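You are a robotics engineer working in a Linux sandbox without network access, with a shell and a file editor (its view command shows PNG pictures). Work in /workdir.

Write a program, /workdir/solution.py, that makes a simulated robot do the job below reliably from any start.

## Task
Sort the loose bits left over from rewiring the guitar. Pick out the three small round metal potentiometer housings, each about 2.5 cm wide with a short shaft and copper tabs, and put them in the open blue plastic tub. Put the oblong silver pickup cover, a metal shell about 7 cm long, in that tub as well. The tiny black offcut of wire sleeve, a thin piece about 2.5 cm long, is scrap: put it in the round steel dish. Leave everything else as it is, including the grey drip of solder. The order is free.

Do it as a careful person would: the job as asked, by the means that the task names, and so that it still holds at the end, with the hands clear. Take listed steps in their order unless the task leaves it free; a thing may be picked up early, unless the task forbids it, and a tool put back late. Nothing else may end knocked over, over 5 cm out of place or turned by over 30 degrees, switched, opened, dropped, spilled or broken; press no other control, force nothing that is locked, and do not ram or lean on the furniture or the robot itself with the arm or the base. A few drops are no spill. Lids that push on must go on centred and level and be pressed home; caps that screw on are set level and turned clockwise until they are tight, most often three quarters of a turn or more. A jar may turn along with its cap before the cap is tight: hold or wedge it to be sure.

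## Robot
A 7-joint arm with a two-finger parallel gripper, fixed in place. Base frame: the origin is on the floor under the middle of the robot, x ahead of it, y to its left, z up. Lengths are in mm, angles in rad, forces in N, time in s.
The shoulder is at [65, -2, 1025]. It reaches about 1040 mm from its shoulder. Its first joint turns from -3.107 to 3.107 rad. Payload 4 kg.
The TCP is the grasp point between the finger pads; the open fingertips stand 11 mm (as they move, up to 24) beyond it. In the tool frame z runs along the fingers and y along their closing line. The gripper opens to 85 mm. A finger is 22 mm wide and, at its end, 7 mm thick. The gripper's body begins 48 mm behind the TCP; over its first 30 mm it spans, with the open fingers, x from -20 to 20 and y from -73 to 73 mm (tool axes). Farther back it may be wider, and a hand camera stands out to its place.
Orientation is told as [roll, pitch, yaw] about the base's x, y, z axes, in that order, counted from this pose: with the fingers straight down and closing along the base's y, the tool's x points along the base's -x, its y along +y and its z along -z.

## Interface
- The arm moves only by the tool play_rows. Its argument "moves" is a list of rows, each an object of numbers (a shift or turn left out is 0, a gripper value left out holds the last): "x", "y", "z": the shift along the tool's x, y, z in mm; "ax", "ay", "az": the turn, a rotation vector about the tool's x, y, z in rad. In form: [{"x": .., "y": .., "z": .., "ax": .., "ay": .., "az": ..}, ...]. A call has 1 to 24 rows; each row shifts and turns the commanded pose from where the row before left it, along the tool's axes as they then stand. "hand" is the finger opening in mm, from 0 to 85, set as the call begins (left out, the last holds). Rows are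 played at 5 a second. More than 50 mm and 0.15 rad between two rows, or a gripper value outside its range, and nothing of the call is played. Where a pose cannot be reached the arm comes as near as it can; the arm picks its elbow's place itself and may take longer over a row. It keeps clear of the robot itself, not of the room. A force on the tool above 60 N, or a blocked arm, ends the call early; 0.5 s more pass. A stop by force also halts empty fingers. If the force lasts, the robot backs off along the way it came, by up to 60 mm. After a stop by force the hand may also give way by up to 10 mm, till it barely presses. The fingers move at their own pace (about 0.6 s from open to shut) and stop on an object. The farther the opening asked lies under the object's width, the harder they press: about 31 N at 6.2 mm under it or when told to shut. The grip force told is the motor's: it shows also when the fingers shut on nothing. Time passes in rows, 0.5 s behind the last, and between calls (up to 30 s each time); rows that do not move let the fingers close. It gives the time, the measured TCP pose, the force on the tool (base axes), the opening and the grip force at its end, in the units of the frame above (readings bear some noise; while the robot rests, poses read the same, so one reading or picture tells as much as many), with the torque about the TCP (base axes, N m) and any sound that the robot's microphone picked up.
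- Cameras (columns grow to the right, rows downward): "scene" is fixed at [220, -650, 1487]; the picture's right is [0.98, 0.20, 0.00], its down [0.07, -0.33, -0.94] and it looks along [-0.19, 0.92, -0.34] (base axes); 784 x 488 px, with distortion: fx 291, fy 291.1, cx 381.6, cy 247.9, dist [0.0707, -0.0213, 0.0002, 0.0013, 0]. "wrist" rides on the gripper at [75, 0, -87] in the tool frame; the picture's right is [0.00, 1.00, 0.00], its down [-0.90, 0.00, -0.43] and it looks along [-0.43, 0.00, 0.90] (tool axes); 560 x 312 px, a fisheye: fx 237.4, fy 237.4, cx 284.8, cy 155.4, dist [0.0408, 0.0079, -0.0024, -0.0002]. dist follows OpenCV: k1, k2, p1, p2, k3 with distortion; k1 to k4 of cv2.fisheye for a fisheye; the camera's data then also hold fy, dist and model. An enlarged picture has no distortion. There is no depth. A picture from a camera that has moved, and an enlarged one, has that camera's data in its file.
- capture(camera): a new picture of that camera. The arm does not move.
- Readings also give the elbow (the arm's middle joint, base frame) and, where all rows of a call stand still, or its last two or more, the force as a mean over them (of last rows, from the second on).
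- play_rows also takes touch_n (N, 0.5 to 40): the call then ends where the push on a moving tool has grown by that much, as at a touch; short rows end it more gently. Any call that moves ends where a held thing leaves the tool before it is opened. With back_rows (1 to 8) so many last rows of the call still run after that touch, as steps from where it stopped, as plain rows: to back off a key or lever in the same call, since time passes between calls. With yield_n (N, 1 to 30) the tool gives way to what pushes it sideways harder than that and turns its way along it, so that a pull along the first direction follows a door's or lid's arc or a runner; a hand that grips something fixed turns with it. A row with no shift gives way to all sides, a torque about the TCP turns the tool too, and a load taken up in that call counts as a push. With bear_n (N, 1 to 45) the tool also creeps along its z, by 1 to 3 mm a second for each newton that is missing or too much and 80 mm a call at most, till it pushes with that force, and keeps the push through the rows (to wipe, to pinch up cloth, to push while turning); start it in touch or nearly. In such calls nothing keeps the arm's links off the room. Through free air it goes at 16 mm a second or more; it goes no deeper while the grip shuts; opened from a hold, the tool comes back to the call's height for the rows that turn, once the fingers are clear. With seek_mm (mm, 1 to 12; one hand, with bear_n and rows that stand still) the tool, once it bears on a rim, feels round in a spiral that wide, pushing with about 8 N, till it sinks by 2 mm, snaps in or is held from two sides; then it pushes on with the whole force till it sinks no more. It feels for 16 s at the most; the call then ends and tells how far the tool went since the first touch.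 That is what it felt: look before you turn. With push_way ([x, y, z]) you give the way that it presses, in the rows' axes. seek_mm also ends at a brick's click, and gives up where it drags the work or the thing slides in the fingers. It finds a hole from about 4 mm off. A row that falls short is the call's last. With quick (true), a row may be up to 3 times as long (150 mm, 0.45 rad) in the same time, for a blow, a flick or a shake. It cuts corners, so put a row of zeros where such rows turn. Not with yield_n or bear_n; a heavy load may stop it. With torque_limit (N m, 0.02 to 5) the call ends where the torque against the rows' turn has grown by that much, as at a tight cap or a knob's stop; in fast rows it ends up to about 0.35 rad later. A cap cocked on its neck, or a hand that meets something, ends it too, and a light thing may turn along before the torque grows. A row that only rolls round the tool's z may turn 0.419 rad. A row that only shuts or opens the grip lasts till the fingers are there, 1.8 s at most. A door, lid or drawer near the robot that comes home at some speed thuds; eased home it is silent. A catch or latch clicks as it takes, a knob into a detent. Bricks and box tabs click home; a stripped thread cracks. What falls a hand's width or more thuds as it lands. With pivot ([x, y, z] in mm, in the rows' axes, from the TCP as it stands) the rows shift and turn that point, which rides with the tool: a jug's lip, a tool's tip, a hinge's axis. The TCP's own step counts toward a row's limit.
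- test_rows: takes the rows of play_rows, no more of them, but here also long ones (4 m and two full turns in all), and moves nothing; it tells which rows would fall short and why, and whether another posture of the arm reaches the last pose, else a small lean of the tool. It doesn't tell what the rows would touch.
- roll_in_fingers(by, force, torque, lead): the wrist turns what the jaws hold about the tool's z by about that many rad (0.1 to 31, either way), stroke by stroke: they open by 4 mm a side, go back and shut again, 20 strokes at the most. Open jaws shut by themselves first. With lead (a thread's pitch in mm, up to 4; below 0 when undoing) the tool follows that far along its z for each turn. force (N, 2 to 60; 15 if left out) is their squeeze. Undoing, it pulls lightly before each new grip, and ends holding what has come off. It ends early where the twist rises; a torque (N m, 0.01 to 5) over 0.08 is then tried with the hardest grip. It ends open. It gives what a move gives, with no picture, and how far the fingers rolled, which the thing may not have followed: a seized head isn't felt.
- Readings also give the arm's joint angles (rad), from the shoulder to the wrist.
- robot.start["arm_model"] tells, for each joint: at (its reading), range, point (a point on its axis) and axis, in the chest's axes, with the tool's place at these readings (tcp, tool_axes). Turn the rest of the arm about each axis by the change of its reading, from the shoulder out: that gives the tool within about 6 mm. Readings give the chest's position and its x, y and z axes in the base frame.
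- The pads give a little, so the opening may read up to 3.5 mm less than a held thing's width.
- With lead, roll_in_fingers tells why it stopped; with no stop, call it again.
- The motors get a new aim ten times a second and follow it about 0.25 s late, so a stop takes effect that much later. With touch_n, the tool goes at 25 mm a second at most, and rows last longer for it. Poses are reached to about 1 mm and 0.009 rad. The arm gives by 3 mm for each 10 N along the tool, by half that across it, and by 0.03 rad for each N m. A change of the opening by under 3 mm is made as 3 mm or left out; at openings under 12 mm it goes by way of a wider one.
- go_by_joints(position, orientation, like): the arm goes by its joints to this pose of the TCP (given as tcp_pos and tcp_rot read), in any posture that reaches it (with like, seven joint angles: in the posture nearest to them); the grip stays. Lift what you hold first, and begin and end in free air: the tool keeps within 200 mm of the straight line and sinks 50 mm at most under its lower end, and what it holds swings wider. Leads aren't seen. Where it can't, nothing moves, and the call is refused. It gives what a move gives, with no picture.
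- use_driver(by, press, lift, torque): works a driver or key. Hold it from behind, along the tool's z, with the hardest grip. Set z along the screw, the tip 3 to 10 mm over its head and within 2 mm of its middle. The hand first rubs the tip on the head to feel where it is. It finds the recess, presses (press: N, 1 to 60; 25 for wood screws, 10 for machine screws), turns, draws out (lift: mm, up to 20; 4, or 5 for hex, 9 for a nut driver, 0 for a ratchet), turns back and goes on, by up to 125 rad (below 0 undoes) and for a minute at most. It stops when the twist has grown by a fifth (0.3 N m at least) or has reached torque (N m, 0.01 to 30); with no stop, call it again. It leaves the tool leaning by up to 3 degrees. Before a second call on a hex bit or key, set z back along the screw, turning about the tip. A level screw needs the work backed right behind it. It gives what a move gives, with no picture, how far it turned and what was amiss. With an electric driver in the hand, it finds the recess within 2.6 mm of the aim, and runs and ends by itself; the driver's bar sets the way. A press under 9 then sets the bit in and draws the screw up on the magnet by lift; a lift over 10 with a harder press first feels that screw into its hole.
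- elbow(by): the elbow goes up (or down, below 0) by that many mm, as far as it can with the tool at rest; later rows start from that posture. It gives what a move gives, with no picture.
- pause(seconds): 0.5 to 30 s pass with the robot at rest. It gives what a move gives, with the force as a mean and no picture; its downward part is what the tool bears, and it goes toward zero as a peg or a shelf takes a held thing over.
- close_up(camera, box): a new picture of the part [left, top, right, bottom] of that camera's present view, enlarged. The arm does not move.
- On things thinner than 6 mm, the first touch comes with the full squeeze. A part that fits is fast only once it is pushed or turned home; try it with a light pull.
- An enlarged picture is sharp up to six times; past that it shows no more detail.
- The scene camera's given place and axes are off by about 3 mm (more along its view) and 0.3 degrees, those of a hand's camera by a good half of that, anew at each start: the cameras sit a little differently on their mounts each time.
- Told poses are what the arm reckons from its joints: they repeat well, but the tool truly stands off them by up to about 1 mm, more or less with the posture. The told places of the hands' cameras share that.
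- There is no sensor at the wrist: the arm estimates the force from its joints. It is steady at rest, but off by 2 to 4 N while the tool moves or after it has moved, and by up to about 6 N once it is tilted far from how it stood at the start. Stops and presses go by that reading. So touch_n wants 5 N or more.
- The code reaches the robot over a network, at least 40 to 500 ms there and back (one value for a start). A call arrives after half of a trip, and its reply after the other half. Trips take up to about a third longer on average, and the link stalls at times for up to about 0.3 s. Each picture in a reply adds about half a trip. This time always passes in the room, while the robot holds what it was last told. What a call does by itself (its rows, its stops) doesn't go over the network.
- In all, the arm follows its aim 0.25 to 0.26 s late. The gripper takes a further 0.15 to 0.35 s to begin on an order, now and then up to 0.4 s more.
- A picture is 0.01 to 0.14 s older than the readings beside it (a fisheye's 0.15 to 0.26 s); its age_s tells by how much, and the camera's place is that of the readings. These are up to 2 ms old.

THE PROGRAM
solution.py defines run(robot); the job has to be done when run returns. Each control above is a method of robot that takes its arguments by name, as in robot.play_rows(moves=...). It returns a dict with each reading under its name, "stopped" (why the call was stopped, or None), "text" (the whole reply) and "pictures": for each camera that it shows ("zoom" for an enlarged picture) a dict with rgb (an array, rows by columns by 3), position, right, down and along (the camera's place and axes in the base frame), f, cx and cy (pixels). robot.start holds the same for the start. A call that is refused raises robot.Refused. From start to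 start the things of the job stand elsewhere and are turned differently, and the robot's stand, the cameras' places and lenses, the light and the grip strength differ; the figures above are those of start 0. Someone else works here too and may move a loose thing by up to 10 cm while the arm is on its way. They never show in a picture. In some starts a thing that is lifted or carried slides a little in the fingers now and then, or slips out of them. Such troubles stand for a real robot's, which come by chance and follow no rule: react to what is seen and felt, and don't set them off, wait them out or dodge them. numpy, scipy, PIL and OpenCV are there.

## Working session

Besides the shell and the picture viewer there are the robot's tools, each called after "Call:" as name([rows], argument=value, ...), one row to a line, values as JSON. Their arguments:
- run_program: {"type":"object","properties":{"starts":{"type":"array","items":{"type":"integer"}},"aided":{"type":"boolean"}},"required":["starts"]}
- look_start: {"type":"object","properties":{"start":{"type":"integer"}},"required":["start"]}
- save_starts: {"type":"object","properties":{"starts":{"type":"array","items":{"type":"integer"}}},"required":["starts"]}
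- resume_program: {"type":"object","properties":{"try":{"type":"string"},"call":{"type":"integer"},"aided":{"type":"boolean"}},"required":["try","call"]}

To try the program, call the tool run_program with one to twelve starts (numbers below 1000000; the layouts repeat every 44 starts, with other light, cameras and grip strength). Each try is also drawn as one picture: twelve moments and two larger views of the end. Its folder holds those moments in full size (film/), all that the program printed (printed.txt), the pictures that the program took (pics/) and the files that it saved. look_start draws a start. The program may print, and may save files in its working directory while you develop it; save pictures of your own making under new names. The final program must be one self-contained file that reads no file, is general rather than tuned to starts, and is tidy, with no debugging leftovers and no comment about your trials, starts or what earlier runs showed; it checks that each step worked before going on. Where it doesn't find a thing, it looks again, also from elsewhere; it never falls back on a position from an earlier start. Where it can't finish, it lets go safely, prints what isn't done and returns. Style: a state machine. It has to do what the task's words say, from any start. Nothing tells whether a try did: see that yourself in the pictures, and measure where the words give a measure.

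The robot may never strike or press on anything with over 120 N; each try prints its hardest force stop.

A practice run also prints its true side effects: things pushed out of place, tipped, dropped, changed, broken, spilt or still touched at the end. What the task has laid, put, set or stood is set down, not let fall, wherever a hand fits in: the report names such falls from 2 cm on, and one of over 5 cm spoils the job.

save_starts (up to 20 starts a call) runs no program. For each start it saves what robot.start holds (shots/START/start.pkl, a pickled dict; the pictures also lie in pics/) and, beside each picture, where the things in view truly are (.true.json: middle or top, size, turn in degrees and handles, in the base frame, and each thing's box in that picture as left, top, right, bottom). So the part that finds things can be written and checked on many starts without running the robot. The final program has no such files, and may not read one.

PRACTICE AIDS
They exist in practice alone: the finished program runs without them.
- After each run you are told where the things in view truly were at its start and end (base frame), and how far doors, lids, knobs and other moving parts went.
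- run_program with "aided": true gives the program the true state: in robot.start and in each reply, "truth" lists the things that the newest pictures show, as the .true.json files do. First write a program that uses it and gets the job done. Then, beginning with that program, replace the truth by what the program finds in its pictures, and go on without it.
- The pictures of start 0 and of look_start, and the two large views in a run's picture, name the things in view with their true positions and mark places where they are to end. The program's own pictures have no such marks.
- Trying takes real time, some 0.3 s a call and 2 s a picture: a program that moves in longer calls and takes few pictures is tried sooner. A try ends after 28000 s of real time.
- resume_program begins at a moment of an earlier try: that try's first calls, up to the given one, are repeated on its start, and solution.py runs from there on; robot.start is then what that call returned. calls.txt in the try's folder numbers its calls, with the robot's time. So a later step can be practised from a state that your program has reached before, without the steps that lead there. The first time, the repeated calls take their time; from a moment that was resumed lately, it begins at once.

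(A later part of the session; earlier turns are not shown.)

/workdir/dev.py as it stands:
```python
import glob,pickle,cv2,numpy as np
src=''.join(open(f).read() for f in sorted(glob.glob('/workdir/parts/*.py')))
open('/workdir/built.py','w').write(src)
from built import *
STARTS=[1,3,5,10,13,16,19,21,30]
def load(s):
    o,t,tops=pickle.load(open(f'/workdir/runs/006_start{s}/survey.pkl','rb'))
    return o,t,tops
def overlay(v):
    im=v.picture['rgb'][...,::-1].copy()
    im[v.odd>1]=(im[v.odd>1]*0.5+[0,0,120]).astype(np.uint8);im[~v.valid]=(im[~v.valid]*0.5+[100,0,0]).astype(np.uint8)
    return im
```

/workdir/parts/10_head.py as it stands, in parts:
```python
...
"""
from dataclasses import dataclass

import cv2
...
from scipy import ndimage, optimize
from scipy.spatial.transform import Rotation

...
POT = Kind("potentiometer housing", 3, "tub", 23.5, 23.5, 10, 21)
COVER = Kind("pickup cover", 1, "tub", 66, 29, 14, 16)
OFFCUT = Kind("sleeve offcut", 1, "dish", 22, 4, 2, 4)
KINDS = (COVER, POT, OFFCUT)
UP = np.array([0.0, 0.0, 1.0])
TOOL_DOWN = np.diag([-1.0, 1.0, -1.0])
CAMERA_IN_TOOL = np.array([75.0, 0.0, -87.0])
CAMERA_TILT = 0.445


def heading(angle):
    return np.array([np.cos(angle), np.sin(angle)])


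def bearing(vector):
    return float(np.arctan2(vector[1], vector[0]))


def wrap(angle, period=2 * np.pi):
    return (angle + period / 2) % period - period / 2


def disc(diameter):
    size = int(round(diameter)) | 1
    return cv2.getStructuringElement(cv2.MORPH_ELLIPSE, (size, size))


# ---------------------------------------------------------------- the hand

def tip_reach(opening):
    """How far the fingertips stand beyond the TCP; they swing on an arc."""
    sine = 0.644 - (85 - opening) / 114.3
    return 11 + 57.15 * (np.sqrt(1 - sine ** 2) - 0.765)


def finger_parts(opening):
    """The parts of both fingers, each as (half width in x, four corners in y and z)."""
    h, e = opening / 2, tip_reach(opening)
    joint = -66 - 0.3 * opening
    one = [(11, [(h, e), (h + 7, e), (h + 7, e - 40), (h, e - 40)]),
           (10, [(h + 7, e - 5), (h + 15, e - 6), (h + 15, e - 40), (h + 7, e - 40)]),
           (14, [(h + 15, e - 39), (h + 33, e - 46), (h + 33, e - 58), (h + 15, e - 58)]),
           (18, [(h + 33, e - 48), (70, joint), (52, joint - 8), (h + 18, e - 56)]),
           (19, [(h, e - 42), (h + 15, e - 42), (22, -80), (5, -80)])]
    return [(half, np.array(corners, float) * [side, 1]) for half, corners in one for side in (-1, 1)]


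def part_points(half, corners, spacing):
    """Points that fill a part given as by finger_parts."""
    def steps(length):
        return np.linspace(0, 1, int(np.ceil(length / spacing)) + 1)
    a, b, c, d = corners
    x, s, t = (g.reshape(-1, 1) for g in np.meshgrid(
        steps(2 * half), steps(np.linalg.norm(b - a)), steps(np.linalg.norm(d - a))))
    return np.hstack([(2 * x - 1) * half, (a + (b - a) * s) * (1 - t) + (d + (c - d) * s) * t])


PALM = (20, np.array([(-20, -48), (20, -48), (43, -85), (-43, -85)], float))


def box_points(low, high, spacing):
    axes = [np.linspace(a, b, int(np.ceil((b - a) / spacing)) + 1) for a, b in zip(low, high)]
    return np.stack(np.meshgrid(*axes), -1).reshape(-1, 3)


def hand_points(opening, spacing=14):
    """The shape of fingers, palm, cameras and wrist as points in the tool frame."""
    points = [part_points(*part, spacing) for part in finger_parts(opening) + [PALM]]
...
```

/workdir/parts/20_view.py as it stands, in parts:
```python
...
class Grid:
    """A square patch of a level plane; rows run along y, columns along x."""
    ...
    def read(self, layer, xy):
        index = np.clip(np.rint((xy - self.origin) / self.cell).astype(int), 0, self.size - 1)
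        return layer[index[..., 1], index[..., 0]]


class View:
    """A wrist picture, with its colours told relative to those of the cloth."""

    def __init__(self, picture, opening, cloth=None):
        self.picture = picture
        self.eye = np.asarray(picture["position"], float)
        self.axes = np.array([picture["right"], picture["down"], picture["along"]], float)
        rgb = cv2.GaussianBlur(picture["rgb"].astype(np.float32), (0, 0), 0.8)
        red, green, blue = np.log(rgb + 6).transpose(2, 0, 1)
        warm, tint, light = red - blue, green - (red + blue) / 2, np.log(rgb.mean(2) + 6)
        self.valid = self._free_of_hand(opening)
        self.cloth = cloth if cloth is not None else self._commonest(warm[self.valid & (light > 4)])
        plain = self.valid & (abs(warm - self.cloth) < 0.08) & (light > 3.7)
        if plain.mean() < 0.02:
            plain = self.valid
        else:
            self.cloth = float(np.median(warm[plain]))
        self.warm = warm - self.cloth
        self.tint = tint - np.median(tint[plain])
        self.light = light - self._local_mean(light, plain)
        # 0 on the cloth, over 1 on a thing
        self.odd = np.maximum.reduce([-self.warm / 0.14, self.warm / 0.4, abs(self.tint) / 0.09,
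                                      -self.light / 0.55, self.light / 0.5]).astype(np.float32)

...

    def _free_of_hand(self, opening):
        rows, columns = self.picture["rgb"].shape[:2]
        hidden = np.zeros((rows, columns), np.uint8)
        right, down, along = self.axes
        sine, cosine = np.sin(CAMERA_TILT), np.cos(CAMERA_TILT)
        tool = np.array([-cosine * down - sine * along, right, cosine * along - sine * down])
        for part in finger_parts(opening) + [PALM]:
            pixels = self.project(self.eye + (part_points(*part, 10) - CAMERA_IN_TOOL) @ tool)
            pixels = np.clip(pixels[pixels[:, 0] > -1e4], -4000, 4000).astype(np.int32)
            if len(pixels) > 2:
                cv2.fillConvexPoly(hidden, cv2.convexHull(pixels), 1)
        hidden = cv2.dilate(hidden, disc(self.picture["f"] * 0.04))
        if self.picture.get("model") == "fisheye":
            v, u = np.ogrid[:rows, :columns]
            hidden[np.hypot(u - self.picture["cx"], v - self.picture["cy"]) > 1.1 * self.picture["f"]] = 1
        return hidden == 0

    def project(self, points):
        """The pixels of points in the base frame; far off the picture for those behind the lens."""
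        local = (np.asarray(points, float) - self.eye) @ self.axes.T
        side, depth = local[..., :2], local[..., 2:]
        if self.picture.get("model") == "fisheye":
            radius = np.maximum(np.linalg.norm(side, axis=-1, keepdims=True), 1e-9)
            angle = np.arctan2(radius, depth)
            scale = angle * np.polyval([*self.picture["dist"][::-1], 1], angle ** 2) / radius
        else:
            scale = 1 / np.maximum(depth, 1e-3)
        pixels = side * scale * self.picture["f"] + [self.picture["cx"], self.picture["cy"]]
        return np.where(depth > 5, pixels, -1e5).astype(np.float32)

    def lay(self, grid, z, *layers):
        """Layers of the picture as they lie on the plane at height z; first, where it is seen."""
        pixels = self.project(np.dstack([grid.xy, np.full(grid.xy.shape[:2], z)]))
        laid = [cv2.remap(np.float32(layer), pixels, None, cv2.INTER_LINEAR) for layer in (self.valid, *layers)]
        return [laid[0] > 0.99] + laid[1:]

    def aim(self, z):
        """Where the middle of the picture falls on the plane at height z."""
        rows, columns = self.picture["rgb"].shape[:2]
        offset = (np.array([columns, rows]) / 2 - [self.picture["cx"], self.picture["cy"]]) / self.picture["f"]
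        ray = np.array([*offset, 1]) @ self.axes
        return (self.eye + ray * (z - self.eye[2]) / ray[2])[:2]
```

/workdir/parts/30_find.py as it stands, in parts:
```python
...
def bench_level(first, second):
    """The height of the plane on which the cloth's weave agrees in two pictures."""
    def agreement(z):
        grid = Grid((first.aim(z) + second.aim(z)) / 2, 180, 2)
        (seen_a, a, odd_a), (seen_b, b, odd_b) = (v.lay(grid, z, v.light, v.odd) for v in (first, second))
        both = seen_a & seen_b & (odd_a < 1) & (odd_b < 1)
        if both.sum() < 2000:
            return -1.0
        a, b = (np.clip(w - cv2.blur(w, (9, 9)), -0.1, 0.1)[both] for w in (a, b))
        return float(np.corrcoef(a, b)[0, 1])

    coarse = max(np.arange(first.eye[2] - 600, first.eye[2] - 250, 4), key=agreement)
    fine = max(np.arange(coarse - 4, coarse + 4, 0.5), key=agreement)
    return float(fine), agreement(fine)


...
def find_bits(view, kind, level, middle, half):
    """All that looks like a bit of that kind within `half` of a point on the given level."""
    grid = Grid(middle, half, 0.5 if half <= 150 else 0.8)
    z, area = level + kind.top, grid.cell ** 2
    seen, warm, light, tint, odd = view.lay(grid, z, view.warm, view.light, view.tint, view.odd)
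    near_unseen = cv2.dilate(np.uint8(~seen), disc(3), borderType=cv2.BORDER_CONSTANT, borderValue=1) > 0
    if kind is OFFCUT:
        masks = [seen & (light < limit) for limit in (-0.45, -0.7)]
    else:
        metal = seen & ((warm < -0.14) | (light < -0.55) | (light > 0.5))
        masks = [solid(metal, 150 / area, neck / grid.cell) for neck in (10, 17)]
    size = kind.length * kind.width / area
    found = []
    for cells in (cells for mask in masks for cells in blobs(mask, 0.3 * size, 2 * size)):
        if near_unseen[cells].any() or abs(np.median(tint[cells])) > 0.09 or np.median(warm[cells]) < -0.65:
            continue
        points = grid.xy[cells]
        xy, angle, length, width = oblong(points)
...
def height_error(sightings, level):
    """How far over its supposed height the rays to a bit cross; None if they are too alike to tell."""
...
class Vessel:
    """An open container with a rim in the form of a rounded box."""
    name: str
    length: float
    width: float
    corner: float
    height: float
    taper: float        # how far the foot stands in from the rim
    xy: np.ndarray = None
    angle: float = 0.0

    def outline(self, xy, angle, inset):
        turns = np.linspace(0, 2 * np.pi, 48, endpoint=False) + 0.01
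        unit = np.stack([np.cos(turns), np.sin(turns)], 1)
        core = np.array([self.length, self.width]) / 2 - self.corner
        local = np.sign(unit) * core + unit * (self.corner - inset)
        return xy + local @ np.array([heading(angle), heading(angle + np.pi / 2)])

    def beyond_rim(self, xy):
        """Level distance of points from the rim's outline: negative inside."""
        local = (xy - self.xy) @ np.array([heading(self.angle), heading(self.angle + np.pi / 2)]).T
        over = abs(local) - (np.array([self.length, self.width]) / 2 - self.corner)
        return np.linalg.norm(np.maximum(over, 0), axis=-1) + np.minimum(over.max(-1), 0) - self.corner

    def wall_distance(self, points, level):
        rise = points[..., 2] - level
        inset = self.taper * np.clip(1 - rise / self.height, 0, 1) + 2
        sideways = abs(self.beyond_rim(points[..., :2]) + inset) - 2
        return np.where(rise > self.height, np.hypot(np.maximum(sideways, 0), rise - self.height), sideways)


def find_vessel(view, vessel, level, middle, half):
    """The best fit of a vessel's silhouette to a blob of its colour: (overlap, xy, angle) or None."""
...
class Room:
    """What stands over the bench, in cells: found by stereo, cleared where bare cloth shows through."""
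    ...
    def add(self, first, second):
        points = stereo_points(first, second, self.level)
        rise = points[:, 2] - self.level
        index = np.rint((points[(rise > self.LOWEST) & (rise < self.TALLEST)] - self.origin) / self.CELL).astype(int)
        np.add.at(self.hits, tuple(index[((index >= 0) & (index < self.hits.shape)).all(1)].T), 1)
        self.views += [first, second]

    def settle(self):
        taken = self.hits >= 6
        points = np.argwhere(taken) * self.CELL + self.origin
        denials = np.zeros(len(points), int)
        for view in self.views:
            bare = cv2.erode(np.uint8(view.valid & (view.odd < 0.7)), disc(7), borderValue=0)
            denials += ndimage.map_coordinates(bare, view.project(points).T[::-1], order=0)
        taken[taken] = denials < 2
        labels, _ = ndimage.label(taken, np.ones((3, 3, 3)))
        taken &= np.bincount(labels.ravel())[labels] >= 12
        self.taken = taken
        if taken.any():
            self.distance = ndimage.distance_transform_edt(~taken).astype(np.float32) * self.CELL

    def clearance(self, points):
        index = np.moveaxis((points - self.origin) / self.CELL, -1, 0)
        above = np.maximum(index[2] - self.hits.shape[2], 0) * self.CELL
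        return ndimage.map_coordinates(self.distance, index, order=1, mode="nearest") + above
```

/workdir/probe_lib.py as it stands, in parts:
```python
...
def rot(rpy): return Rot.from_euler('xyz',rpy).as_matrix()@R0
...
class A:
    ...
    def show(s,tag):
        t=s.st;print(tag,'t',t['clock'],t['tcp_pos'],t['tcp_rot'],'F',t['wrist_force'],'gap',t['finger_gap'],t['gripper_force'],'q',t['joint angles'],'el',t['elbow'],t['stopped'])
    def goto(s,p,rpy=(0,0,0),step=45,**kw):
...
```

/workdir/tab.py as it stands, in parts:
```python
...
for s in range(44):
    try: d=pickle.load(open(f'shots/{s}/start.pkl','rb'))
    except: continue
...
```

View /workdir/m1.png

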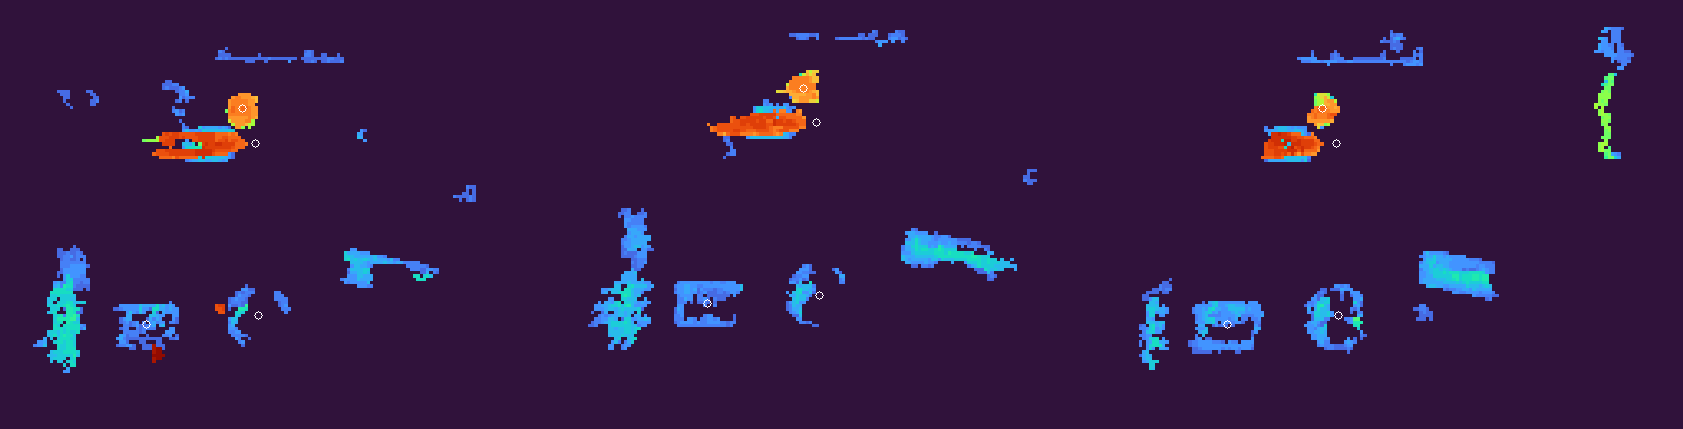

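```bash
cd /workdir; python3 - <<'E'
import pickle,numpy as np
from probe_lib import rot
for s in (0,1,5,9,14,22,31):
    d=pickle.load(open(f'shots/{s}/start.pkl','rb'));w=d['pictures']['wrist'];R=rot(d['tcp_rot'])
    print(np.round(R.T@(w['position']-d['tcp_pos']),1),np.round(R.T@w['along'],3),w['f'],w['fy'],w['cx'],w['cy'],w['rgb'].shape)
p='parts/10_head.py';s=open(p).read()
s=s.replace('''CAMERA_IN_TOOL = np.array([75.0, 0.0, -87.0])
CAMERA_TILT = 0.445
''','''CAMERA_TILT = 0.445
WRIST_LENGTH = 310          # from the TCP back to the wrist's centre
''')
s=s.replace('''# ---------------------------------------------------------------- the hand
''','''# ---------------------------------------------------------------- the hand
#
# A pose is six numbers: the TCP's place, the hand's yaw (not wrapped, so that it tells how
# the wrist is wound) and its lean, the level vector by which the fingers point off plumb.

def pose_of(place, yaw, lean=(0, 0)):
    return np.array([*place, yaw, *lean], float)


def axes_of(poses):
    poses = np.asarray(poses)
    zero = np.zeros(poses.shape[:-1])
    lean = Rotation.from_rotvec(np.stack([poses[..., 5], -poses[..., 4], zero], -1))
    yaw = Rotation.from_rotvec(np.stack([zero, zero, poses[..., 3]], -1))
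    return (lean * yaw).as_matrix() @ TOOL_DOWN


def to_base(poses, points):
    """Points of the tool frame in the base frame, for one pose or for each of many."""
    return np.asarray(poses)[..., None, :3] + points @ np.swapaxes(axes_of(poses), -1, -2)


def drawn_back(poses, distance):
    moved = np.array(poses, float)
    moved[..., :3] -= distance * axes_of(poses)[..., 2]
    return moved


def shifted(pose, shift):
    return pose + np.array([*shift, 0, 0, 0])


def interpolate(waypoints, step, turn=0.14):
    """Poses along straight legs, no farther apart than `step` and `turn`."""
    poses = [waypoints[0]]
    for a, b in zip(waypoints, waypoints[1:]):
        change = b - a
        parts = max(np.linalg.norm(change[:3]) / step, (abs(change[3]) + np.linalg.norm(change[4:])) / turn)
        poses += list(np.linspace(a, b, int(np.ceil(parts)) + 1)[1:])
    return np.array(poses)

''')
open(p,'w').write(s)

p='parts/20_view.py';s=open(p).read()
a=s.index('    def project(self, points):');b=s.index('    def lay(')
s=s[:a]+'''    def project(self, points):
        return project(self.picture, points)

'''+s[b:]
s=s.replace('''class View:
''','''def project(camera, points):
    """The pixels of points in the base frame; far off the picture for those behind the lens."""
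    axes = np.array([camera["right"], camera["down"], camera["along"]], float)
    local = (np.asarray(points, float) - camera["position"]) @ axes.T
    side, depth = local[..., :2], local[..., 2:]
    if camera.get("model") == "fisheye":
        radius = np.maximum(np.linalg.norm(side, axis=-1, keepdims=True), 1e-9)
        angle = np.arctan2(radius, depth)
        scale = angle * np.polyval([*camera["dist"][::-1], 1], angle ** 2) / radius
    else:
        scale = 1 / np.maximum(depth, 1e-3)
    pixels = side * scale * camera["f"] + [camera["cx"], camera["cy"]]
    return np.where(depth > 5, pixels, -1e5).astype(np.float32)


class View:
''')
s=s.replace('def __init__(self, picture, opening, cloth=None):','def __init__(self, picture, pose, opening, cloth=None):')
s=s.replace('self._free_of_hand(opening)','self._free_of_hand(pose, opening)').replace('def _free_of_hand(self, opening):','def _free_of_hand(self, pose, opening):')
s=s.replace('''        right, down, along = self.axes
        sine, cosine = np.sin(CAMERA_TILT), np.cos(CAMERA_TILT)
        tool = np.array([-cosine * down - sine * along, right, cosine * along - sine * down])
''','')
s=s.replace('self.project(self.eye + (part_points(*part, 10) - CAMERA_IN_TOOL) @ tool)','self.project(to_base(pose, part_points(*part, 10)))')
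s=s.replace('''        self.axes = np.array([picture["right"], picture["down"], picture["along"]], float)
''','')
s=s.replace('''        ray = np.array([*offset, 1]) @ self.axes
''','''        ray = np.array([*offset, 1]) @ np.array([self.picture[axis] for axis in ("right", "down", "along")])
''')
open(p,'w').write(s)

p='parts/30_find.py';s=open(p).read()
s=s.replace("metal = seen & ((warm < -0.14)","metal = seen & (warm > -0.65) & ((warm < -0.14)")
s=s.replace('''    def settle(self):
        taken = self.hits >= 6
        points = np.argwhere(taken) * self.CELL + self.origin
        denials = np.zeros(len(points), int)
''','''    def settle(self, vessels):
        """Turns the hits into distances. The vessels are left out: their shapes are known."""
        taken = self.hits >= 6
        points = np.argwhere(taken) * self.CELL + self.origin
        denials = sum(2 * (vessel.beyond_rim(points[:, :2]) < 25) for vessel in vessels)
''').replace("[labels] >= 12\n        self.taken = taken\n","[labels] >= 30\n")
open(p,'w').write(s)
E
cat > parts/40_plan.py <<'E'
# ---------------------------------------------------------------- planning

APPROACH = 65               # length of the straight way in to a grasp
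FINGER_GAP = 1.0            # what is left under the fingertips at a grasp


def lack(have, want):
    """0 where there is as much as wanted, 1 where there is none, and more below that."""
    return np.maximum(1 - have / want, 0) ** 2


class Planner:
    """Chooses grasps, set-downs and paths that are within reach and keep the hand clear."""

    def __init__(self, shoulder, room, vessels):
        self.shoulder, self.room, self.vessels, self.level = shoulder, room, vessels, room.level

    def reach_cost(self, poses):
        stretch = np.linalg.norm(drawn_back(poses, WRIST_LENGTH)[..., :3] - self.shoulder, axis=-1)
        return 3 * lack(725 - stretch, 30) + 1000 * (stretch > 727)

    def crowding(self, points):
        """The cost of a hand at these points. Tall things get a wide berth: thin parts don't show."""
        wanted = np.interp(points[..., 2] - self.level, (110, 170), (25, 90))
        cost = 40 * lack(self.room.clearance(points) - 4, wanted).max(-1)
        for vessel in self.vessels:
            cost += 30 * lack(vessel.wall_distance(points, self.level).min(-1), 10)
        return cost

    def stances(self, xy, closing, pitches, rolls=(0,)):
        """Poses at the origin that close along a direction, both ways round, with their pitch and roll."""
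        azimuth = bearing(xy - self.shoulder[:2])
        for side in (-1, 1):
            winding = wrap(closing + side * np.pi / 2 - azimuth + np.pi) - np.pi
            if winding > -5.1:
                yaw = azimuth + winding
                for pitch in pitches:
                    for roll in rolls:
                        lean = -pitch * heading(yaw) + roll * heading(yaw + np.pi / 2)
                        yield pose_of((0, 0, 0), yaw, lean), pitch, roll

    def grasps(self, bit, view, floor):
        """Ways to take a bit, the best first."""
        kind = bit.kind
        across = bit.angle + np.pi / 2
        if kind is POT:
            ways = [(across + turn, kind.width, 3 * np.sin(turn) ** 2) for turn in np.arange(12) * np.pi / 12]
        elif kind is COVER:
            ways = [(across, kind.width, 0), (bit.angle, kind.length, 5)]
        else:
            ways = [(across + turn, kind.width, 15 * turn ** 2) for turn in (0, -0.2, 0.2, -0.4, 0.4)]
            ways.append((bit.angle, kind.length, 5))
        grid, room_around = self._room_around(bit, view)
        pitches = np.arange(-3, 7) * 0.125
        options = []
        for closing, width, way_cost in ways:
            for spare, spare_cost in ((13, 0), (8, 2)):
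                opening = width + spare + kind.length * abs(np.sin(closing - across)) * (width == OFFCUT.width)
                stances = list(self.stances(bit.xy, closing, pitches, (0, -0.08, 0.08) if kind is COVER else (0,)))
                poses, pitch, roll = (np.array(column) for column in zip(*stances))
                poses[:, :3] = np.array([*bit.xy, floor]) - self._contact(poses, kind, opening)
                fingers = to_base(poses, np.vstack([part_points(*part, 4) for part in finger_parts(opening)[:4]]))
                around = np.where(fingers[..., 2] < floor + 22, grid.read(room_around, fingers[..., :2]), 99)
                cost = (way_cost + spare_cost + 8 * pitch ** 2 + 300 * roll ** 2
                        + 8 * np.maximum(abs(CAMERA_TILT - pitch) - 0.3, 0) + 30 * lack(around.min(-1), 7))
                for back in (0, APPROACH):
                    there = drawn_back(poses, back)
                    cost += self.reach_cost(there) + self.crowding(to_base(there, hand_points(opening))) / 2
                options += [Grasp(c, bit, p, t, width, opening) for c, p, t in zip(cost, poses, pitch)]
        return sorted((option for option in options if option.cost < 500), key=lambda option: option.cost)

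    @staticmethod
    def _contact(poses, kind, opening):
        """From the TCP: the middle of the pads' part that meets the bit, at the height of their lowest corner."""
        tip = tip_reach(opening)
        origin = np.hstack([np.zeros((len(poses), 3)), poses[:, 3:]])
        pad = to_base(origin, box_points((-11, 0, tip - 20), (11, 0, tip), 1))
        weight = (pad[..., 2:] < pad[..., 2:].min(1, keepdims=True) + max(kind.top - 2, 3)).astype(float)
        contact = (pad * weight).sum(1) / weight.sum(1)
        half = opening / 2 + 7
        contact[:, 2] = to_base(origin, box_points((-11, -half, tip), (11, half, tip), 200))[..., 2].min(1)
        return contact

    def _room_around(self, bit, view):
        """A map of how far each spot near a bit is from other things on the bench."""
        grid = Grid(bit.xy, 90, 1)
        seen, odd = view.lay(grid, self.level + 4, view.odd)
        own = np.zeros(seen.shape, np.uint8)
        cv2.fillConvexPoly(own, cv2.convexHull(np.int32(np.rint(bit.outline - grid.origin))), 1)
        if bit.kind is POT:
            own[np.linalg.norm(grid.xy - bit.xy - 13 * heading(bit.angle), axis=-1) < 7] = 1
        others = seen & (odd > 1) & (cv2.dilate(own, disc(9)) == 0)
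        others = cv2.morphologyEx(np.uint8(others), cv2.MORPH_OPEN, np.ones((2, 2), np.uint8)) > 0
        if not others.any():
            return grid, np.full(seen.shape, 99.0)
        return grid, ndimage.distance_transform_edt(~others) - ndimage.distance_transform_edt(others)

    def set_downs(self, load, vessel, now, more_to_come):
        """Poses that stand the load on the vessel's floor, the best first."""
        steps = np.arange(-42, 43, 6)
        spots = np.stack(np.meshgrid(steps, steps), -1).reshape(-1, 2) @ vessel.axes() + vessel.xy
        spots = spots[vessel.beyond_rim(spots) < -load.kind.width / 2 - 8]
        hand = hand_points(load.release_opening)
        hand = np.vstack([hand[hand[:, 2] > -130], load.points])
        contents = vessel.contents_points()
        floor = self.level + vessel.floor
        options = []
        for closing in vessel.angle + np.arange(12) * np.pi / 12:
            for stance, pitch, _ in self.stances(vessel.xy, closing, sorted({load.pitch, load.pitch / 2, 0, 0.2, 0.4})):
                shape = to_base(stance, hand)
                lowest = shape[:, 2].min()
                offset = np.append(to_base(stance, load.points).mean(0)[:2], lowest)
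                places = np.column_stack([spots, np.full(len(spots), floor)]) - offset
                poses = np.hstack([places, np.tile(stance[3:], (len(spots), 1))])
                points = places[:, None] + shape[shape[:, 2] < lowest + vessel.height + 15]
                walls = vessel.wall_distance(points, self.level).min(-1)
                cost = (30 * lack(walls, 10) + 2 * lack(walls, 40) + 30 * (pitch - load.pitch) ** 2
                        + 0.3 * abs(stance[3] - now[3]) + 4 * max(abs(CAMERA_TILT - pitch) - 0.45, 0)
                        - 0.08 * min(more_to_come, 1) * np.linalg.norm(spots - vessel.xy, axis=1)
                        + self.reach_cost(poses) + self.reach_cost(shifted(poses, vessel.rise * UP)))
                if len(contents):
                    low = places[:, None, :2] + shape[shape[:, 2] < lowest + 20, :2]
                    cost += 12 * lack(cKDTree(contents).query(low)[0].min(-1) - 2, 7)
                options += [(c, p) for c, p, w in zip(cost, poses, walls) if w > 2 and c < 500]
        return [pose for _, pose in sorted(options, key=lambda option: option[0])]

    def paths(self, start, goal, opening, load=None):
        """Lists of waypoints from one pose to another, the best first. A load is carried low."""
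        hand = hand_points(opening, 25)
        if load is not None:
            hand = np.vstack([hand, load.points[::5]])
        avoid = [vessel for vessel in self.vessels if load is not None and vessel.name != load.kind.home]
        options = []
        for waypoints in self._routes(start, goal):
            poses = interpolate(waypoints, 30, 0.25)
            cost = self.reach_cost(poses).max() + np.linalg.norm(np.diff(poses[:, :3], axis=0), axis=1).sum() / 150
            if cost > 500:
                continue
            points = to_base(poses, hand)
            crowding = self.crowding(points) + 40 * lack(points[..., 2].min(-1) - self.level, 30)
            cost += crowding.max() + crowding.sum() / 5
            if load is not None:
                cost += (poses[:, 2].max() - max(start[2], goal[2])) / 10
                cost += sum(10 * lack(vessel.beyond_rim(poses[:, :2]).min(), 40) for vessel in avoid)
            options.append((cost, waypoints))
        return [waypoints[1:] for _, waypoints in sorted(options, key=lambda option: option[0])]

    @staticmethod
    def _routes(start, goal):
        yield [start, goal]
        top = max(start[2], goal[2])
        for z in (top, top + 60, top + 160):
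            for dx in (-140, -70, 0, 70):
                for dy in (-80, 0, 80):
                    for share in (0, 0.5, 1):
                        via = start + share * (goal - start)
                        via[:3] = *((start[:2] + goal[:2]) / 2 + (dx, dy)), z
                        yield [start, via, goal]
                        if start[2] < z - 5:
                            yield [start, shifted(start, min(z - start[2], 60) * UP), via, goal]


@dataclass
class Grasp:
    cost: float
    bit: Sighting
    pose: np.ndarray    # with the fingertips on the bench
    pitch: float
    width: float
    opening: float


class Load:
    """A bit in the fingers, as points in the tool frame."""

    def __init__(self, grasp, pose, floor):
        bit, self.kind, self.pitch = grasp.bit, grasp.bit.kind, grasp.pitch
        self.width, self.release_opening = grasp.width, max(grasp.width + 7, 14)
        turns = np.arange(16) * np.pi / 8
        if self.kind is POT:
            outline = np.stack([np.cos(turns), np.sin(turns)], 1) * (12 + 6 * (np.cos(turns) > 0.8))[:, None]
        else:
            half = np.array([self.kind.length, self.kind.width, 0]) / 2
            outline = box_points(-half, half, 8)[:, :2]
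        outline = bit.xy + outline @ np.array([heading(bit.angle), heading(bit.angle + np.pi / 2)])
        points = np.vstack([np.column_stack([outline, np.full(len(outline), floor + z)]) for z in (0, self.kind.top)])
        self.points = (points - pose[:3]) @ axes_of(pose)


E
cat > parts/50_arm.py <<'E'
# ---------------------------------------------------------------- the arm

class Arm:
    """Moves the hand through poses and takes pictures with it."""
    HOME = pose_of((450, 100, 1060), -2.889, CAMERA_TILT * heading(0.253))
    HOME_JOINTS = [-1.204, 0.379, -1.829, 1.953, 0.641, 0.923, -0.611]

    def __init__(self, robot):
        self.robot, self.readings, self.yaw = robot, robot.start, 0.0
        self.cloth = None
        self.shoulder = np.array([*robot.start["arm_model"]["point"][0][:2], 0]) + robot.start["chest position"]
        self.camera = robot.start["pictures"]["wrist"]
        axes = axes_of(self.pose)
        self.mount = {name: np.asarray(self.camera[name]) @ axes for name in ("right", "down", "along")}
        self.eye = (self.camera["position"] - self.pose[:3]) @ axes

    @property
    def pose(self):
        axes = Rotation.from_euler("xyz", self.readings["tcp_rot"]).as_matrix() @ TOOL_DOWN
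        lean = np.arccos(np.clip(-axes[2, 2], -1, 1)) * heading(bearing(axes[:2, 2]))
        upright = axes_of(pose_of((0, 0, 0), 0, lean)).T @ axes
        yaw = self.yaw + wrap(-bearing(upright[:2, 0]) - self.yaw)
        return pose_of(self.readings["tcp_pos"], yaw, lean)

    @property
    def opening(self):
        return float(np.clip(self.readings["finger_gap"], 0, 85))

    @staticmethod
    def _rows(poses):
        axes = axes_of(poses)
        shifts = np.einsum("nij,ni->nj", axes[:-1], np.diff(poses[:, :3], axis=0))
        turns = Rotation.from_matrix(np.swapaxes(axes[:-1], 1, 2) @ axes[1:]).as_rotvec()
        return [dict(zip(("x", "y", "z", "ax", "ay", "az"), row)) for row in np.hstack([shifts, turns]).tolist()]

    def can_follow(self, waypoints):
        poses = interpolate([self.pose, *waypoints], 30)
        if len(poses) < 2:
            return True
        poses = poses[np.unique(np.rint(np.linspace(0, len(poses) - 1, 25)).astype(int))]
        reply = self.robot.test_rows(moves=self._rows(poses))
        if reply.get("would fall short", "none") != "none": log("test", reply["text"])
        return "fall short: row" not in reply["text"]

    def follow(self, waypoints, step=40, **options):
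        """Goes through the waypoints; tells whether the hand got to the last one."""
        poses = interpolate([self.pose, *waypoints], step)
        poses = np.vstack([poses, poses[-1]])
        for first in range(0, len(poses) - 1, 23):
            chunk = np.vstack([self.pose, poses[first + 1:first + 24]])
            chunk = interpolate(chunk, 49, 0.149) if len(chunk) > 2 else chunk
            rows = self._rows(chunk) if len(chunk) > 1 else []
            self.readings = self.robot.play_rows(moves=(rows + [{}])[:24], **options)
            self.yaw = chunk[np.argmin(np.linalg.norm((chunk - self.pose)[:, :3], axis=1)
                                       + 50 * abs(wrap(chunk[:, 3] - self.pose[3]))), 3]
            if self.readings["stopped"]:
                log("stopped", self.readings["stopped"], self.pose.round(2), self.readings["wrist_force"])
                return False
        error = self.pose - waypoints[-1]
        if np.linalg.norm(error[:3]) > 3: log("short", error.round(2), self.readings["joint angles"])
        return np.linalg.norm(error[:3]) < 6 and np.linalg.norm(error[3:]) < 0.06

    def set_fingers(self, opening):
        self.readings = self.robot.play_rows(moves=[{}] * 5, hand=float(opening))

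    def go_home(self):
        """Takes the working posture: camera looking down, elbow swung out to the right.

        Leads hang from the ceiling on the left. With its elbow out the arm curves round them,
        and a hand that starts over there is drawn in before it swings across.
        """
        azimuth = bearing(self.pose[:2] - self.shoulder[:2])
        if azimuth > 0.7 and self.pose[2] > self.HOME[2] - 60:
            self.follow([pose_of((*(self.shoulder[:2] + 190 * heading(a)), 1100), min(self.yaw, a - 0.8))
                         for a in np.linspace(azimuth, 0.3, 4)])
        angles = Rotation.from_matrix(axes_of(self.HOME) @ TOOL_DOWN).as_euler("xyz")
        self.readings = self.robot.go_by_joints(
            position=self.HOME[:3].tolist(), orientation=angles.tolist(), like=self.HOME_JOINTS)
        self.yaw = self.HOME[3]
        return not self.readings["stopped"]

    def overview(self, xy):
        """The pose at the survey height from which the camera looks straight down, with its TCP over xy."""
        offset = np.asarray(xy, float) - self.shoulder[:2]
        azimuth, radius = bearing(offset), np.clip(np.linalg.norm(offset), 330, 725)
        place = self.shoulder[:2] + radius * heading(azimuth)
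        return pose_of((*place, self.HOME[2]), azimuth - np.pi, CAMERA_TILT * heading(azimuth))

    def look(self, box=None):
        if box is None:
            picture = self.robot.capture(camera="wrist")["pictures"]["wrist"]
        else:
            picture = self.robot.close_up(camera="wrist", box=box)["pictures"]["zoom"]
        view = View(picture, self.pose, self.opening, self.cloth)
        record(picture, self.pose, self.opening, self.cloth)
        if self.cloth is None:
            self.cloth = view.cloth
        return view

    def look_at(self, point, half):
        """An enlarged picture of what lies within about `half` of a point."""
        axes = axes_of(self.pose)
        camera = dict(self.camera, position=self.pose[:3] + axes @ self.eye,
                      **{name: axes @ axis for name, axis in self.mount.items()})
        rows, columns = camera["rgb"].shape[:2]
        reach = int(min(camera["f"] * np.arctan2(half, np.linalg.norm(point - camera["position"])), rows / 2 - 1))
        u, v = np.clip(project(camera, point), reach, [columns - reach, rows - reach]).astype(int).tolist()
        return self.look([u - reach, v - reach, u + reach, v + reach])


E
cat > parts/60_job.py <<'E'
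# ---------------------------------------------------------------- the job

SURVEY = ((440, 100), (630, 40), (780, 100), (740, 280), (570, 280), (410, 390))
WIDER_SURVEY = ((380, 540), (540, 470), (500, 200), (660, 180), (700, -120), (520, -120), (380, 230))
SURVEY_BOX = [160, 0, 410, 250]
STEREO_STEP = 45


class Job:
    """The state machine: each state is a method that returns the next state, or None at the end."""

    def __init__(self, robot):
        self.arm = Arm(robot)
        self.vessels = {"tub": Vessel("tub", 150, 100, 20, 45, 3, 2), "dish": Vessel("dish", 150, 150, 75, 42, 12, 2)}
        self.level = self.room = self.planner = None
        self.loose = []
        self.sorted = dict.fromkeys(KINDS, 0)
        self.tries = dict.fromkeys(KINDS, 0)
        self.bit = self.grasp = self.load = self.spot = None

    # ---- helpers

    def travel(self, goal, opening=None, then=()):
        """Goes to a pose by the clearest path that the arm can follow, and from which it can go on."""
        now = self.arm.pose
        width = self.arm.opening if opening is None else opening
        for waypoints in self.planner.paths(now, goal, width, self.load)[:12:3]:
            if self.arm.can_follow([*waypoints, *then]):
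                log("path", [w.round(1).tolist() for w in waypoints])
                options = {} if opening is None else {"hand": float(opening)}
                return self.arm.follow(waypoints, 40 if self.load is None else 30, **options)
        log("no path")
        return False

    def press_down(self, pose, lead_in, force):
        """Goes down through a pose till something is felt; tells how far over the pose that was."""
        arm = self.arm
        if arm.follow([shifted(pose, lead_in * UP)], 20, touch_n=force + 4):
            arm.follow([shifted(pose, -8 * UP)], 1.5, touch_n=force)
        log("press", (arm.pose - pose).round(2), arm.readings["wrist_force"], arm.readings["stopped"])
        return arm.pose[2] - pose[2]

    def gather(self, sightings):
        """Groups sightings by place; returns the best of each group that lies on the bench itself."""
        groups = []
        for sighting in sorted(sightings, key=lambda s: s.misfit):
            near = [group for group in groups if np.linalg.norm(group[0].xy - sighting.xy) < 12]
            near[0].append(sighting) if near else groups.append([sighting])
        groups.sort(key=lambda group: -sum(2 - s.misfit for s in group))
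        errors = [height_error(group, self.level) for group in groups]
        return [group[0] for group, error in zip(groups, errors) if error is not None and abs(error) < 10]

    # ---- states

    def prepare(self):
        self.arm.set_fingers(85)
        return self.survey if self.arm.go_home() else None

    def survey(self):
        arm, pairs, zooms = self.arm, [], []
        for stop in SURVEY:
            pose = arm.overview(stop)
            arm.follow([shifted(pose, (-STEREO_STEP, 0, 0))])
            first = arm.look()
            arm.follow([pose])
            pairs.append((first, arm.look()))
            zooms.append(arm.look(SURVEY_BOX))
        self.level = float(np.median([bench_level(a, b)[0] for a, b in zip(zooms, zooms[1:4])]))
        self.room = Room(self.level)
        for pair in pairs:
            self.room.add(*pair)
        for vessel in self.vessels.values():
            fits = [find_vessel(view, vessel, self.level, view.eye[:2], 400) for _, view in pairs]
            _, vessel.xy, vessel.angle = max((fit for fit in fits if fit), key=lambda fit: fit[0])
            log(vessel.name, vessel.xy.round(), round(vessel.angle, 2))
        self.room.settle(self.vessels.values())
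        self.planner = Planner(arm.shoulder, self.room, list(self.vessels.values()))
        for kind in KINDS:
            sightings = [s for view in zooms for s in find_bits(view, kind, self.level, view.aim(self.level), 300)]
            self.loose += self.gather(sightings)[:kind.count]
        log("level", self.level, [(b.kind.name[:6], b.xy.round().tolist()) for b in self.loose])
        return self.choose

    def choose(self):
        if not self.loose:
            return self.park
        self.bit = self.loose.pop(0)
        return self.inspect

    def inspect(self):
        arm, bit = self.arm, self.bit
        self.travel(arm.overview(bit.xy - 80 * heading(bearing(bit.xy - arm.shoulder[:2]))), 85)
        view = arm.look_at(np.append(bit.xy, self.level), 140)
        found = [s for s in find_bits(view, bit.kind, self.level, bit.xy, 150)
                 if all(np.linalg.norm(s.xy - other.xy) > 15 for other in self.loose)]
        if not found:
            log("not found")
            return self.choose
        self.bit = min(found, key=lambda s: s.misfit + np.linalg.norm(s.xy - bit.xy) / 100)
        self.view = view
        return self.approach

    def approach(self):
        arm, kind = self.arm, self.bit.kind
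        for grasp in self.planner.grasps(self.bit, self.view, self.level)[:20:4]:
            log("grasp", kind.name, self.bit.xy.round(1), round(grasp.cost, 1), grasp.pose.round(2), grasp.opening)
            if self.travel(drawn_back(grasp.pose, APPROACH), grasp.opening, [grasp.pose]):
                break
        else:
            return self.choose
        view = arm.look_at(np.append(self.bit.xy, self.level), 70)
        found = [s for s in find_bits(view, kind, self.level, self.bit.xy, 70) if np.linalg.norm(s.xy - self.bit.xy) < 8]
        if not found:
            log("moved?")
            self.tries[kind] += 1
            return self.inspect if self.tries[kind] < 4 else self.choose
        log("near", found[0].xy.round(1), round(found[0].misfit, 2))
        grasp.pose[:2] += found[0].xy - self.bit.xy
        self.bit = grasp.bit = found[0]
        self.grasp = grasp
        return self.pick

    def pick(self):
        arm, grasp = self.arm, self.grasp
        arm.follow([drawn_back(grasp.pose, 30)], 20)
        early = self.press_down(grasp.pose, 7, 6)
        pushing = max(arm.readings["wrist_force"][2], 0)
        floor = self.level + early + 0.3 * pushing
        rise = FINGER_GAP + tip_reach(grasp.width) - tip_reach(grasp.opening)
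        arm.follow([shifted(grasp.pose, (floor - self.level + rise) * UP)])
        log("eased", (arm.pose - grasp.pose).round(2), arm.readings["wrist_force"], "floor", round(floor, 1))
        arm.set_fingers(0)
        log("shut", arm.readings["finger_gap"], arm.readings["gripper_force"], arm.readings["wrist_force"])
        self.load = Load(grasp, arm.pose, floor)
        arm.follow([shifted(arm.pose, 10 * UP), drawn_back(shifted(arm.pose, 10 * UP), APPROACH - 10)], 15)
        log("lifted", arm.readings["finger_gap"], arm.readings["gripper_force"])
        arm.look_at(to_base(arm.pose, self.load.points).mean(0), 45)
        return self.carry

    def carry(self):
        arm, load = self.arm, self.load
        vessel = self.vessels[load.kind.home]
        more = sum(kind.count - self.sorted[kind] for kind in KINDS if kind.home == vessel.name) - 1
        for _ in range(4):
            for spot in self.planner.set_downs(load, vessel, arm.pose, more)[:60:15]:
                if self.travel(shifted(spot, vessel.rise * UP), None, [spot]) or arm.readings["stopped"]:
                    break
            if arm.readings["stopped"]:
                log("lost?", arm.readings["text"])
                self.load = None
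                arm.look()
                return self.choose
            view = arm.look()
            fit = find_vessel(view, vessel, self.level, vessel.xy, 220)
            log("vessel", fit, arm.readings["finger_gap"], arm.readings["joint angles"], arm.readings["elbow"])
            if fit is None:
                arm.follow([drawn_back(arm.pose, 100)], 30)
                fit = find_vessel(arm.look(), vessel, self.level, vessel.xy, 220)
                log("vessel high", fit)
                if fit is None:
                    break
            shift, turn = fit[1] - vessel.xy, wrap(fit[2] - vessel.angle, np.pi) * (vessel.length > vessel.width)
            vessel.xy, vessel.angle = fit[1], vessel.angle + turn
            if np.linalg.norm(shift) < 10 and abs(turn) < 0.06:
                spot = shifted(spot, (*shift, 0))
                break
        self.spot = spot
        return self.set_down

    def set_down(self):
        arm, load = self.arm, self.load
        vessel = self.vessels[load.kind.home]
        arm.follow([shifted(self.spot, vessel.rise * UP)], 30)
        self.press_down(self.spot, 8, 6)
        arm.follow([shifted(arm.pose, (0.5 + 0.3 * max(arm.readings["wrist_force"][2], 0)) * UP)])
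        arm.look()
        vessel.contents.append((to_base(arm.pose, load.points)[:, :2] - vessel.xy) @ vessel.axes().T)
        arm.set_fingers(load.release_opening)
        self.load = None
        place = to_base(arm.pose, load.points).mean(0)
        arm.follow([shifted(arm.pose, vessel.rise * UP)], 15)
        arm.follow([drawn_back(arm.pose, 50)], hand=85)
        arm.look_at(place, 110)
        self.sorted[load.kind] += 1
        return self.choose

    def park(self):
        self.travel(self.arm.overview((430, 370)), 85)
        self.arm.look(SURVEY_BOX)
        self.travel(self.arm.overview((520, 200)), 85)
        return None


RECORDS = []


def record(*things):
    RECORDS.append((STATE[0], *things))


STATE = [""]
LOG = []


def log(*things):
    LOG.append(" ".join(map(str, things)))


def run(robot):
    np.set_printoptions(suppress=True, linewidth=200, legacy="1.25")
    job = Job(robot)
    state = job.prepare
    try:
        while state:
            STATE[0] = state.__name__
            log("==", state.__name__, job.arm.readings["clock"], len(RECORDS))
            state = state()
    finally:
        import pickle
        pickle.dump(RECORDS, open("records.pkl", "wb"))
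        open("log.txt", "w").write("\n".join(LOG) + "\n")
E
python3 - <<'E'
p='/workdir/parts/30_find.py';s=open(p).read()
s=s.replace('''    taper: float        # how far the foot stands in from the rim
    xy: np.ndarray = None
    angle: float = 0.0
''','''    taper: float        # how far the foot stands in from the rim
    floor: float
    xy: np.ndarray = None
    angle: float = 0.0
    contents: list = field(default_factory=list)    # outlines, in the vessel's own axes

    @property
    def rise(self):
        """How far over the floor a load is brought in."""
        return self.height + 15

    def axes(self):
        return np.array([heading(self.angle), heading(self.angle + np.pi / 2)])

    def contents_points(self):
        return np.vstack([np.zeros((0, 2)), *self.contents]) @ self.axes() + self.xy
''').replace("local = (xy - self.xy) @ np.array([heading(self.angle), heading(self.angle + np.pi / 2)]).T","local = (xy - self.xy) @ self.axes().T")
open(p,'w').write(s)
p='/workdir/parts/10_head.py';s=open(p).read()
s=s.replace("import dataclass\n","import dataclass, field\n").replace("from scipy.spatial.transform","from scipy.spatial import cKDTree\nfrom scipy.spatial.transform")
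open(p,'w').write(s)
E
cat > t5.py <<'E'
from dev import *
import time
def pose_for(pic):
    c,s=np.cos(.445),np.sin(.445);r,d,a=pic['right'],pic['down'],pic['along']
    R=np.array([-c*d-s*a,r,c*a-s*d]).T
    arm=Arm.__new__(Arm);arm.yaw=-3;arm.readings={'tcp_pos':pic['position']-R@[75,0,-87],'tcp_rot':Rotation.from_matrix(R@TOOL_DOWN).as_euler('xyz')}
    assert abs(axes_of(arm.pose)-R).max()<.01
    return arm.pose
np.set_printoptions(suppress=True)
for s in (19,27):
    o=pickle.load(open(f'runs/007_start{s}/survey.pkl','rb'))
    vs=[View(p,pose_for(p),85) for p in o]
    level=760;r=Room(level)
    for i in range(0,18,3): r.add(vs[i],vs[i+1])
    ves={"tub": Vessel("tub", 150, 100, 20, 45, 3, 2), "dish": Vessel("dish", 150, 150, 75, 42, 12, 2)}
    for v in ves.values(): _,v.xy,v.angle=find_vessel(vs[16],v,level,vs[16].eye[:2],400)
    r.settle(ves.values());P=Planner(np.array([60,0,1025.]),r,list(ves.values()))
    j=Job.__new__(Job);j.level=level;more=4
    for k in KINDS:
        ss=[(x,v) for v in vs[2::3] for x in find_bits(v,k,level,v.aim(level),300)]
        for b in j.gather([x for x,v in ss])[:k.count]:
            t0=time.time();g=P.grasps(b,[v for x,v in ss if x is b][0],level)[0];t1=time.time()
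            L=Load(g,g.pose,level);v=ves[k.home];more-=1
            sp=P.set_downs(L,v,g.pose,max(more,0))[0];t2=time.time()
            pa=P.paths(drawn_back(g.pose,65),shifted(sp,60*UP),g.width,L)[0];t3=time.time()
            v.contents.append((to_base(sp,L.points)[:,:2]-v.xy)@v.axes().T)
            print(k.name[:6],b.xy.round(),round(g.cost,1),g.pose.round(2),g.opening,'->',v.contents[-1].mean(0).round(),sp[3:].round(2),[p[:3].round() for p in pa[:-1]],np.diff([t0,t1,t2,t3]).round(1))
E
python3 t5.py
```

```text
[ 76.4  -0.9 -87.1] [-0.431  0.002  0.902] 237.4 237.4 284.8 155.4 (312, 560, 3)
[ 73.4  -0.1 -87. ] [-0.43  -0.001  0.903] 237.4 237.4 284.8 155.4 (312, 560, 3)
[ 75.1   1.2 -87.4] [-0.43  -0.002  0.903] 237.4 237.4 284.8 155.4 (312, 560, 3)
[ 75.2  -1.4 -87.2] [-0.43  -0.     0.903] 237.4 237.4 284.8 155.4 (312, 560, 3)
[ 73.6   0.2 -87. ] [-0.43  -0.001  0.903] 237.4 237.4 284.8 155.4 (312, 560, 3)
[ 75.7   1.2 -86.7] [-0.432 -0.002  0.902] 237.4 237.4 284.8 155.4 (312, 560, 3)
[ 76.6   0.1 -87.3] [-0.43   0.001  0.903] 237.4 237.4 284.8 155.4 (312, 560, 3)
pickup [489. 232.] 0.3 [488.56 230.69 783.54  -1.62   0.01   0.12] 42.0 -> [12. -0.] [-3.14  0.06  0.  ] [array([479., 297., 848.])] [0.1 0.4 0.3]
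potent [592. 265.] 0.4 [590.75 263.68 784.23  -2.14   0.07   0.11] 36.5 -> [-42.  -0.] [-1.57  0.    0.  ] [] [0.2 0.7 0.3]
potent [673. 197.] 1.3 [672.63 193.32 785.46  -1.7    0.05   0.37] 36.5 -> [ 6. 12.] [ 0.   -0.37 -0.  ] [] [0.2 0.7 0.3]
potent [566. 222.] 0.3 [566.67 220.17 784.23  -1.34  -0.03   0.12] 36.5 -> [ 6. -6.] [-3.14  0.12  0.  ] [] [0.2 0.7 0.3]
sleeve [870. 128.] 3.2 [866.47 127.43 786.52  -2.94   0.49   0.1 ] 21.37072527749135 -> [-12. -12.] [-2.73  0.46  0.2 ] [] [0.1 0.5 0.4]Traceback (most recent call last):
  File "/workdir/t5.py", line 16, in <module>
    for v in ves.values(): _,v.xy,v.angle=find_vessel(vs[16],v,level,vs[16].eye[:2],400)
                           ^^^^^^^^^^^^^^
TypeError: cannot unpack non-iterable NoneType object
```

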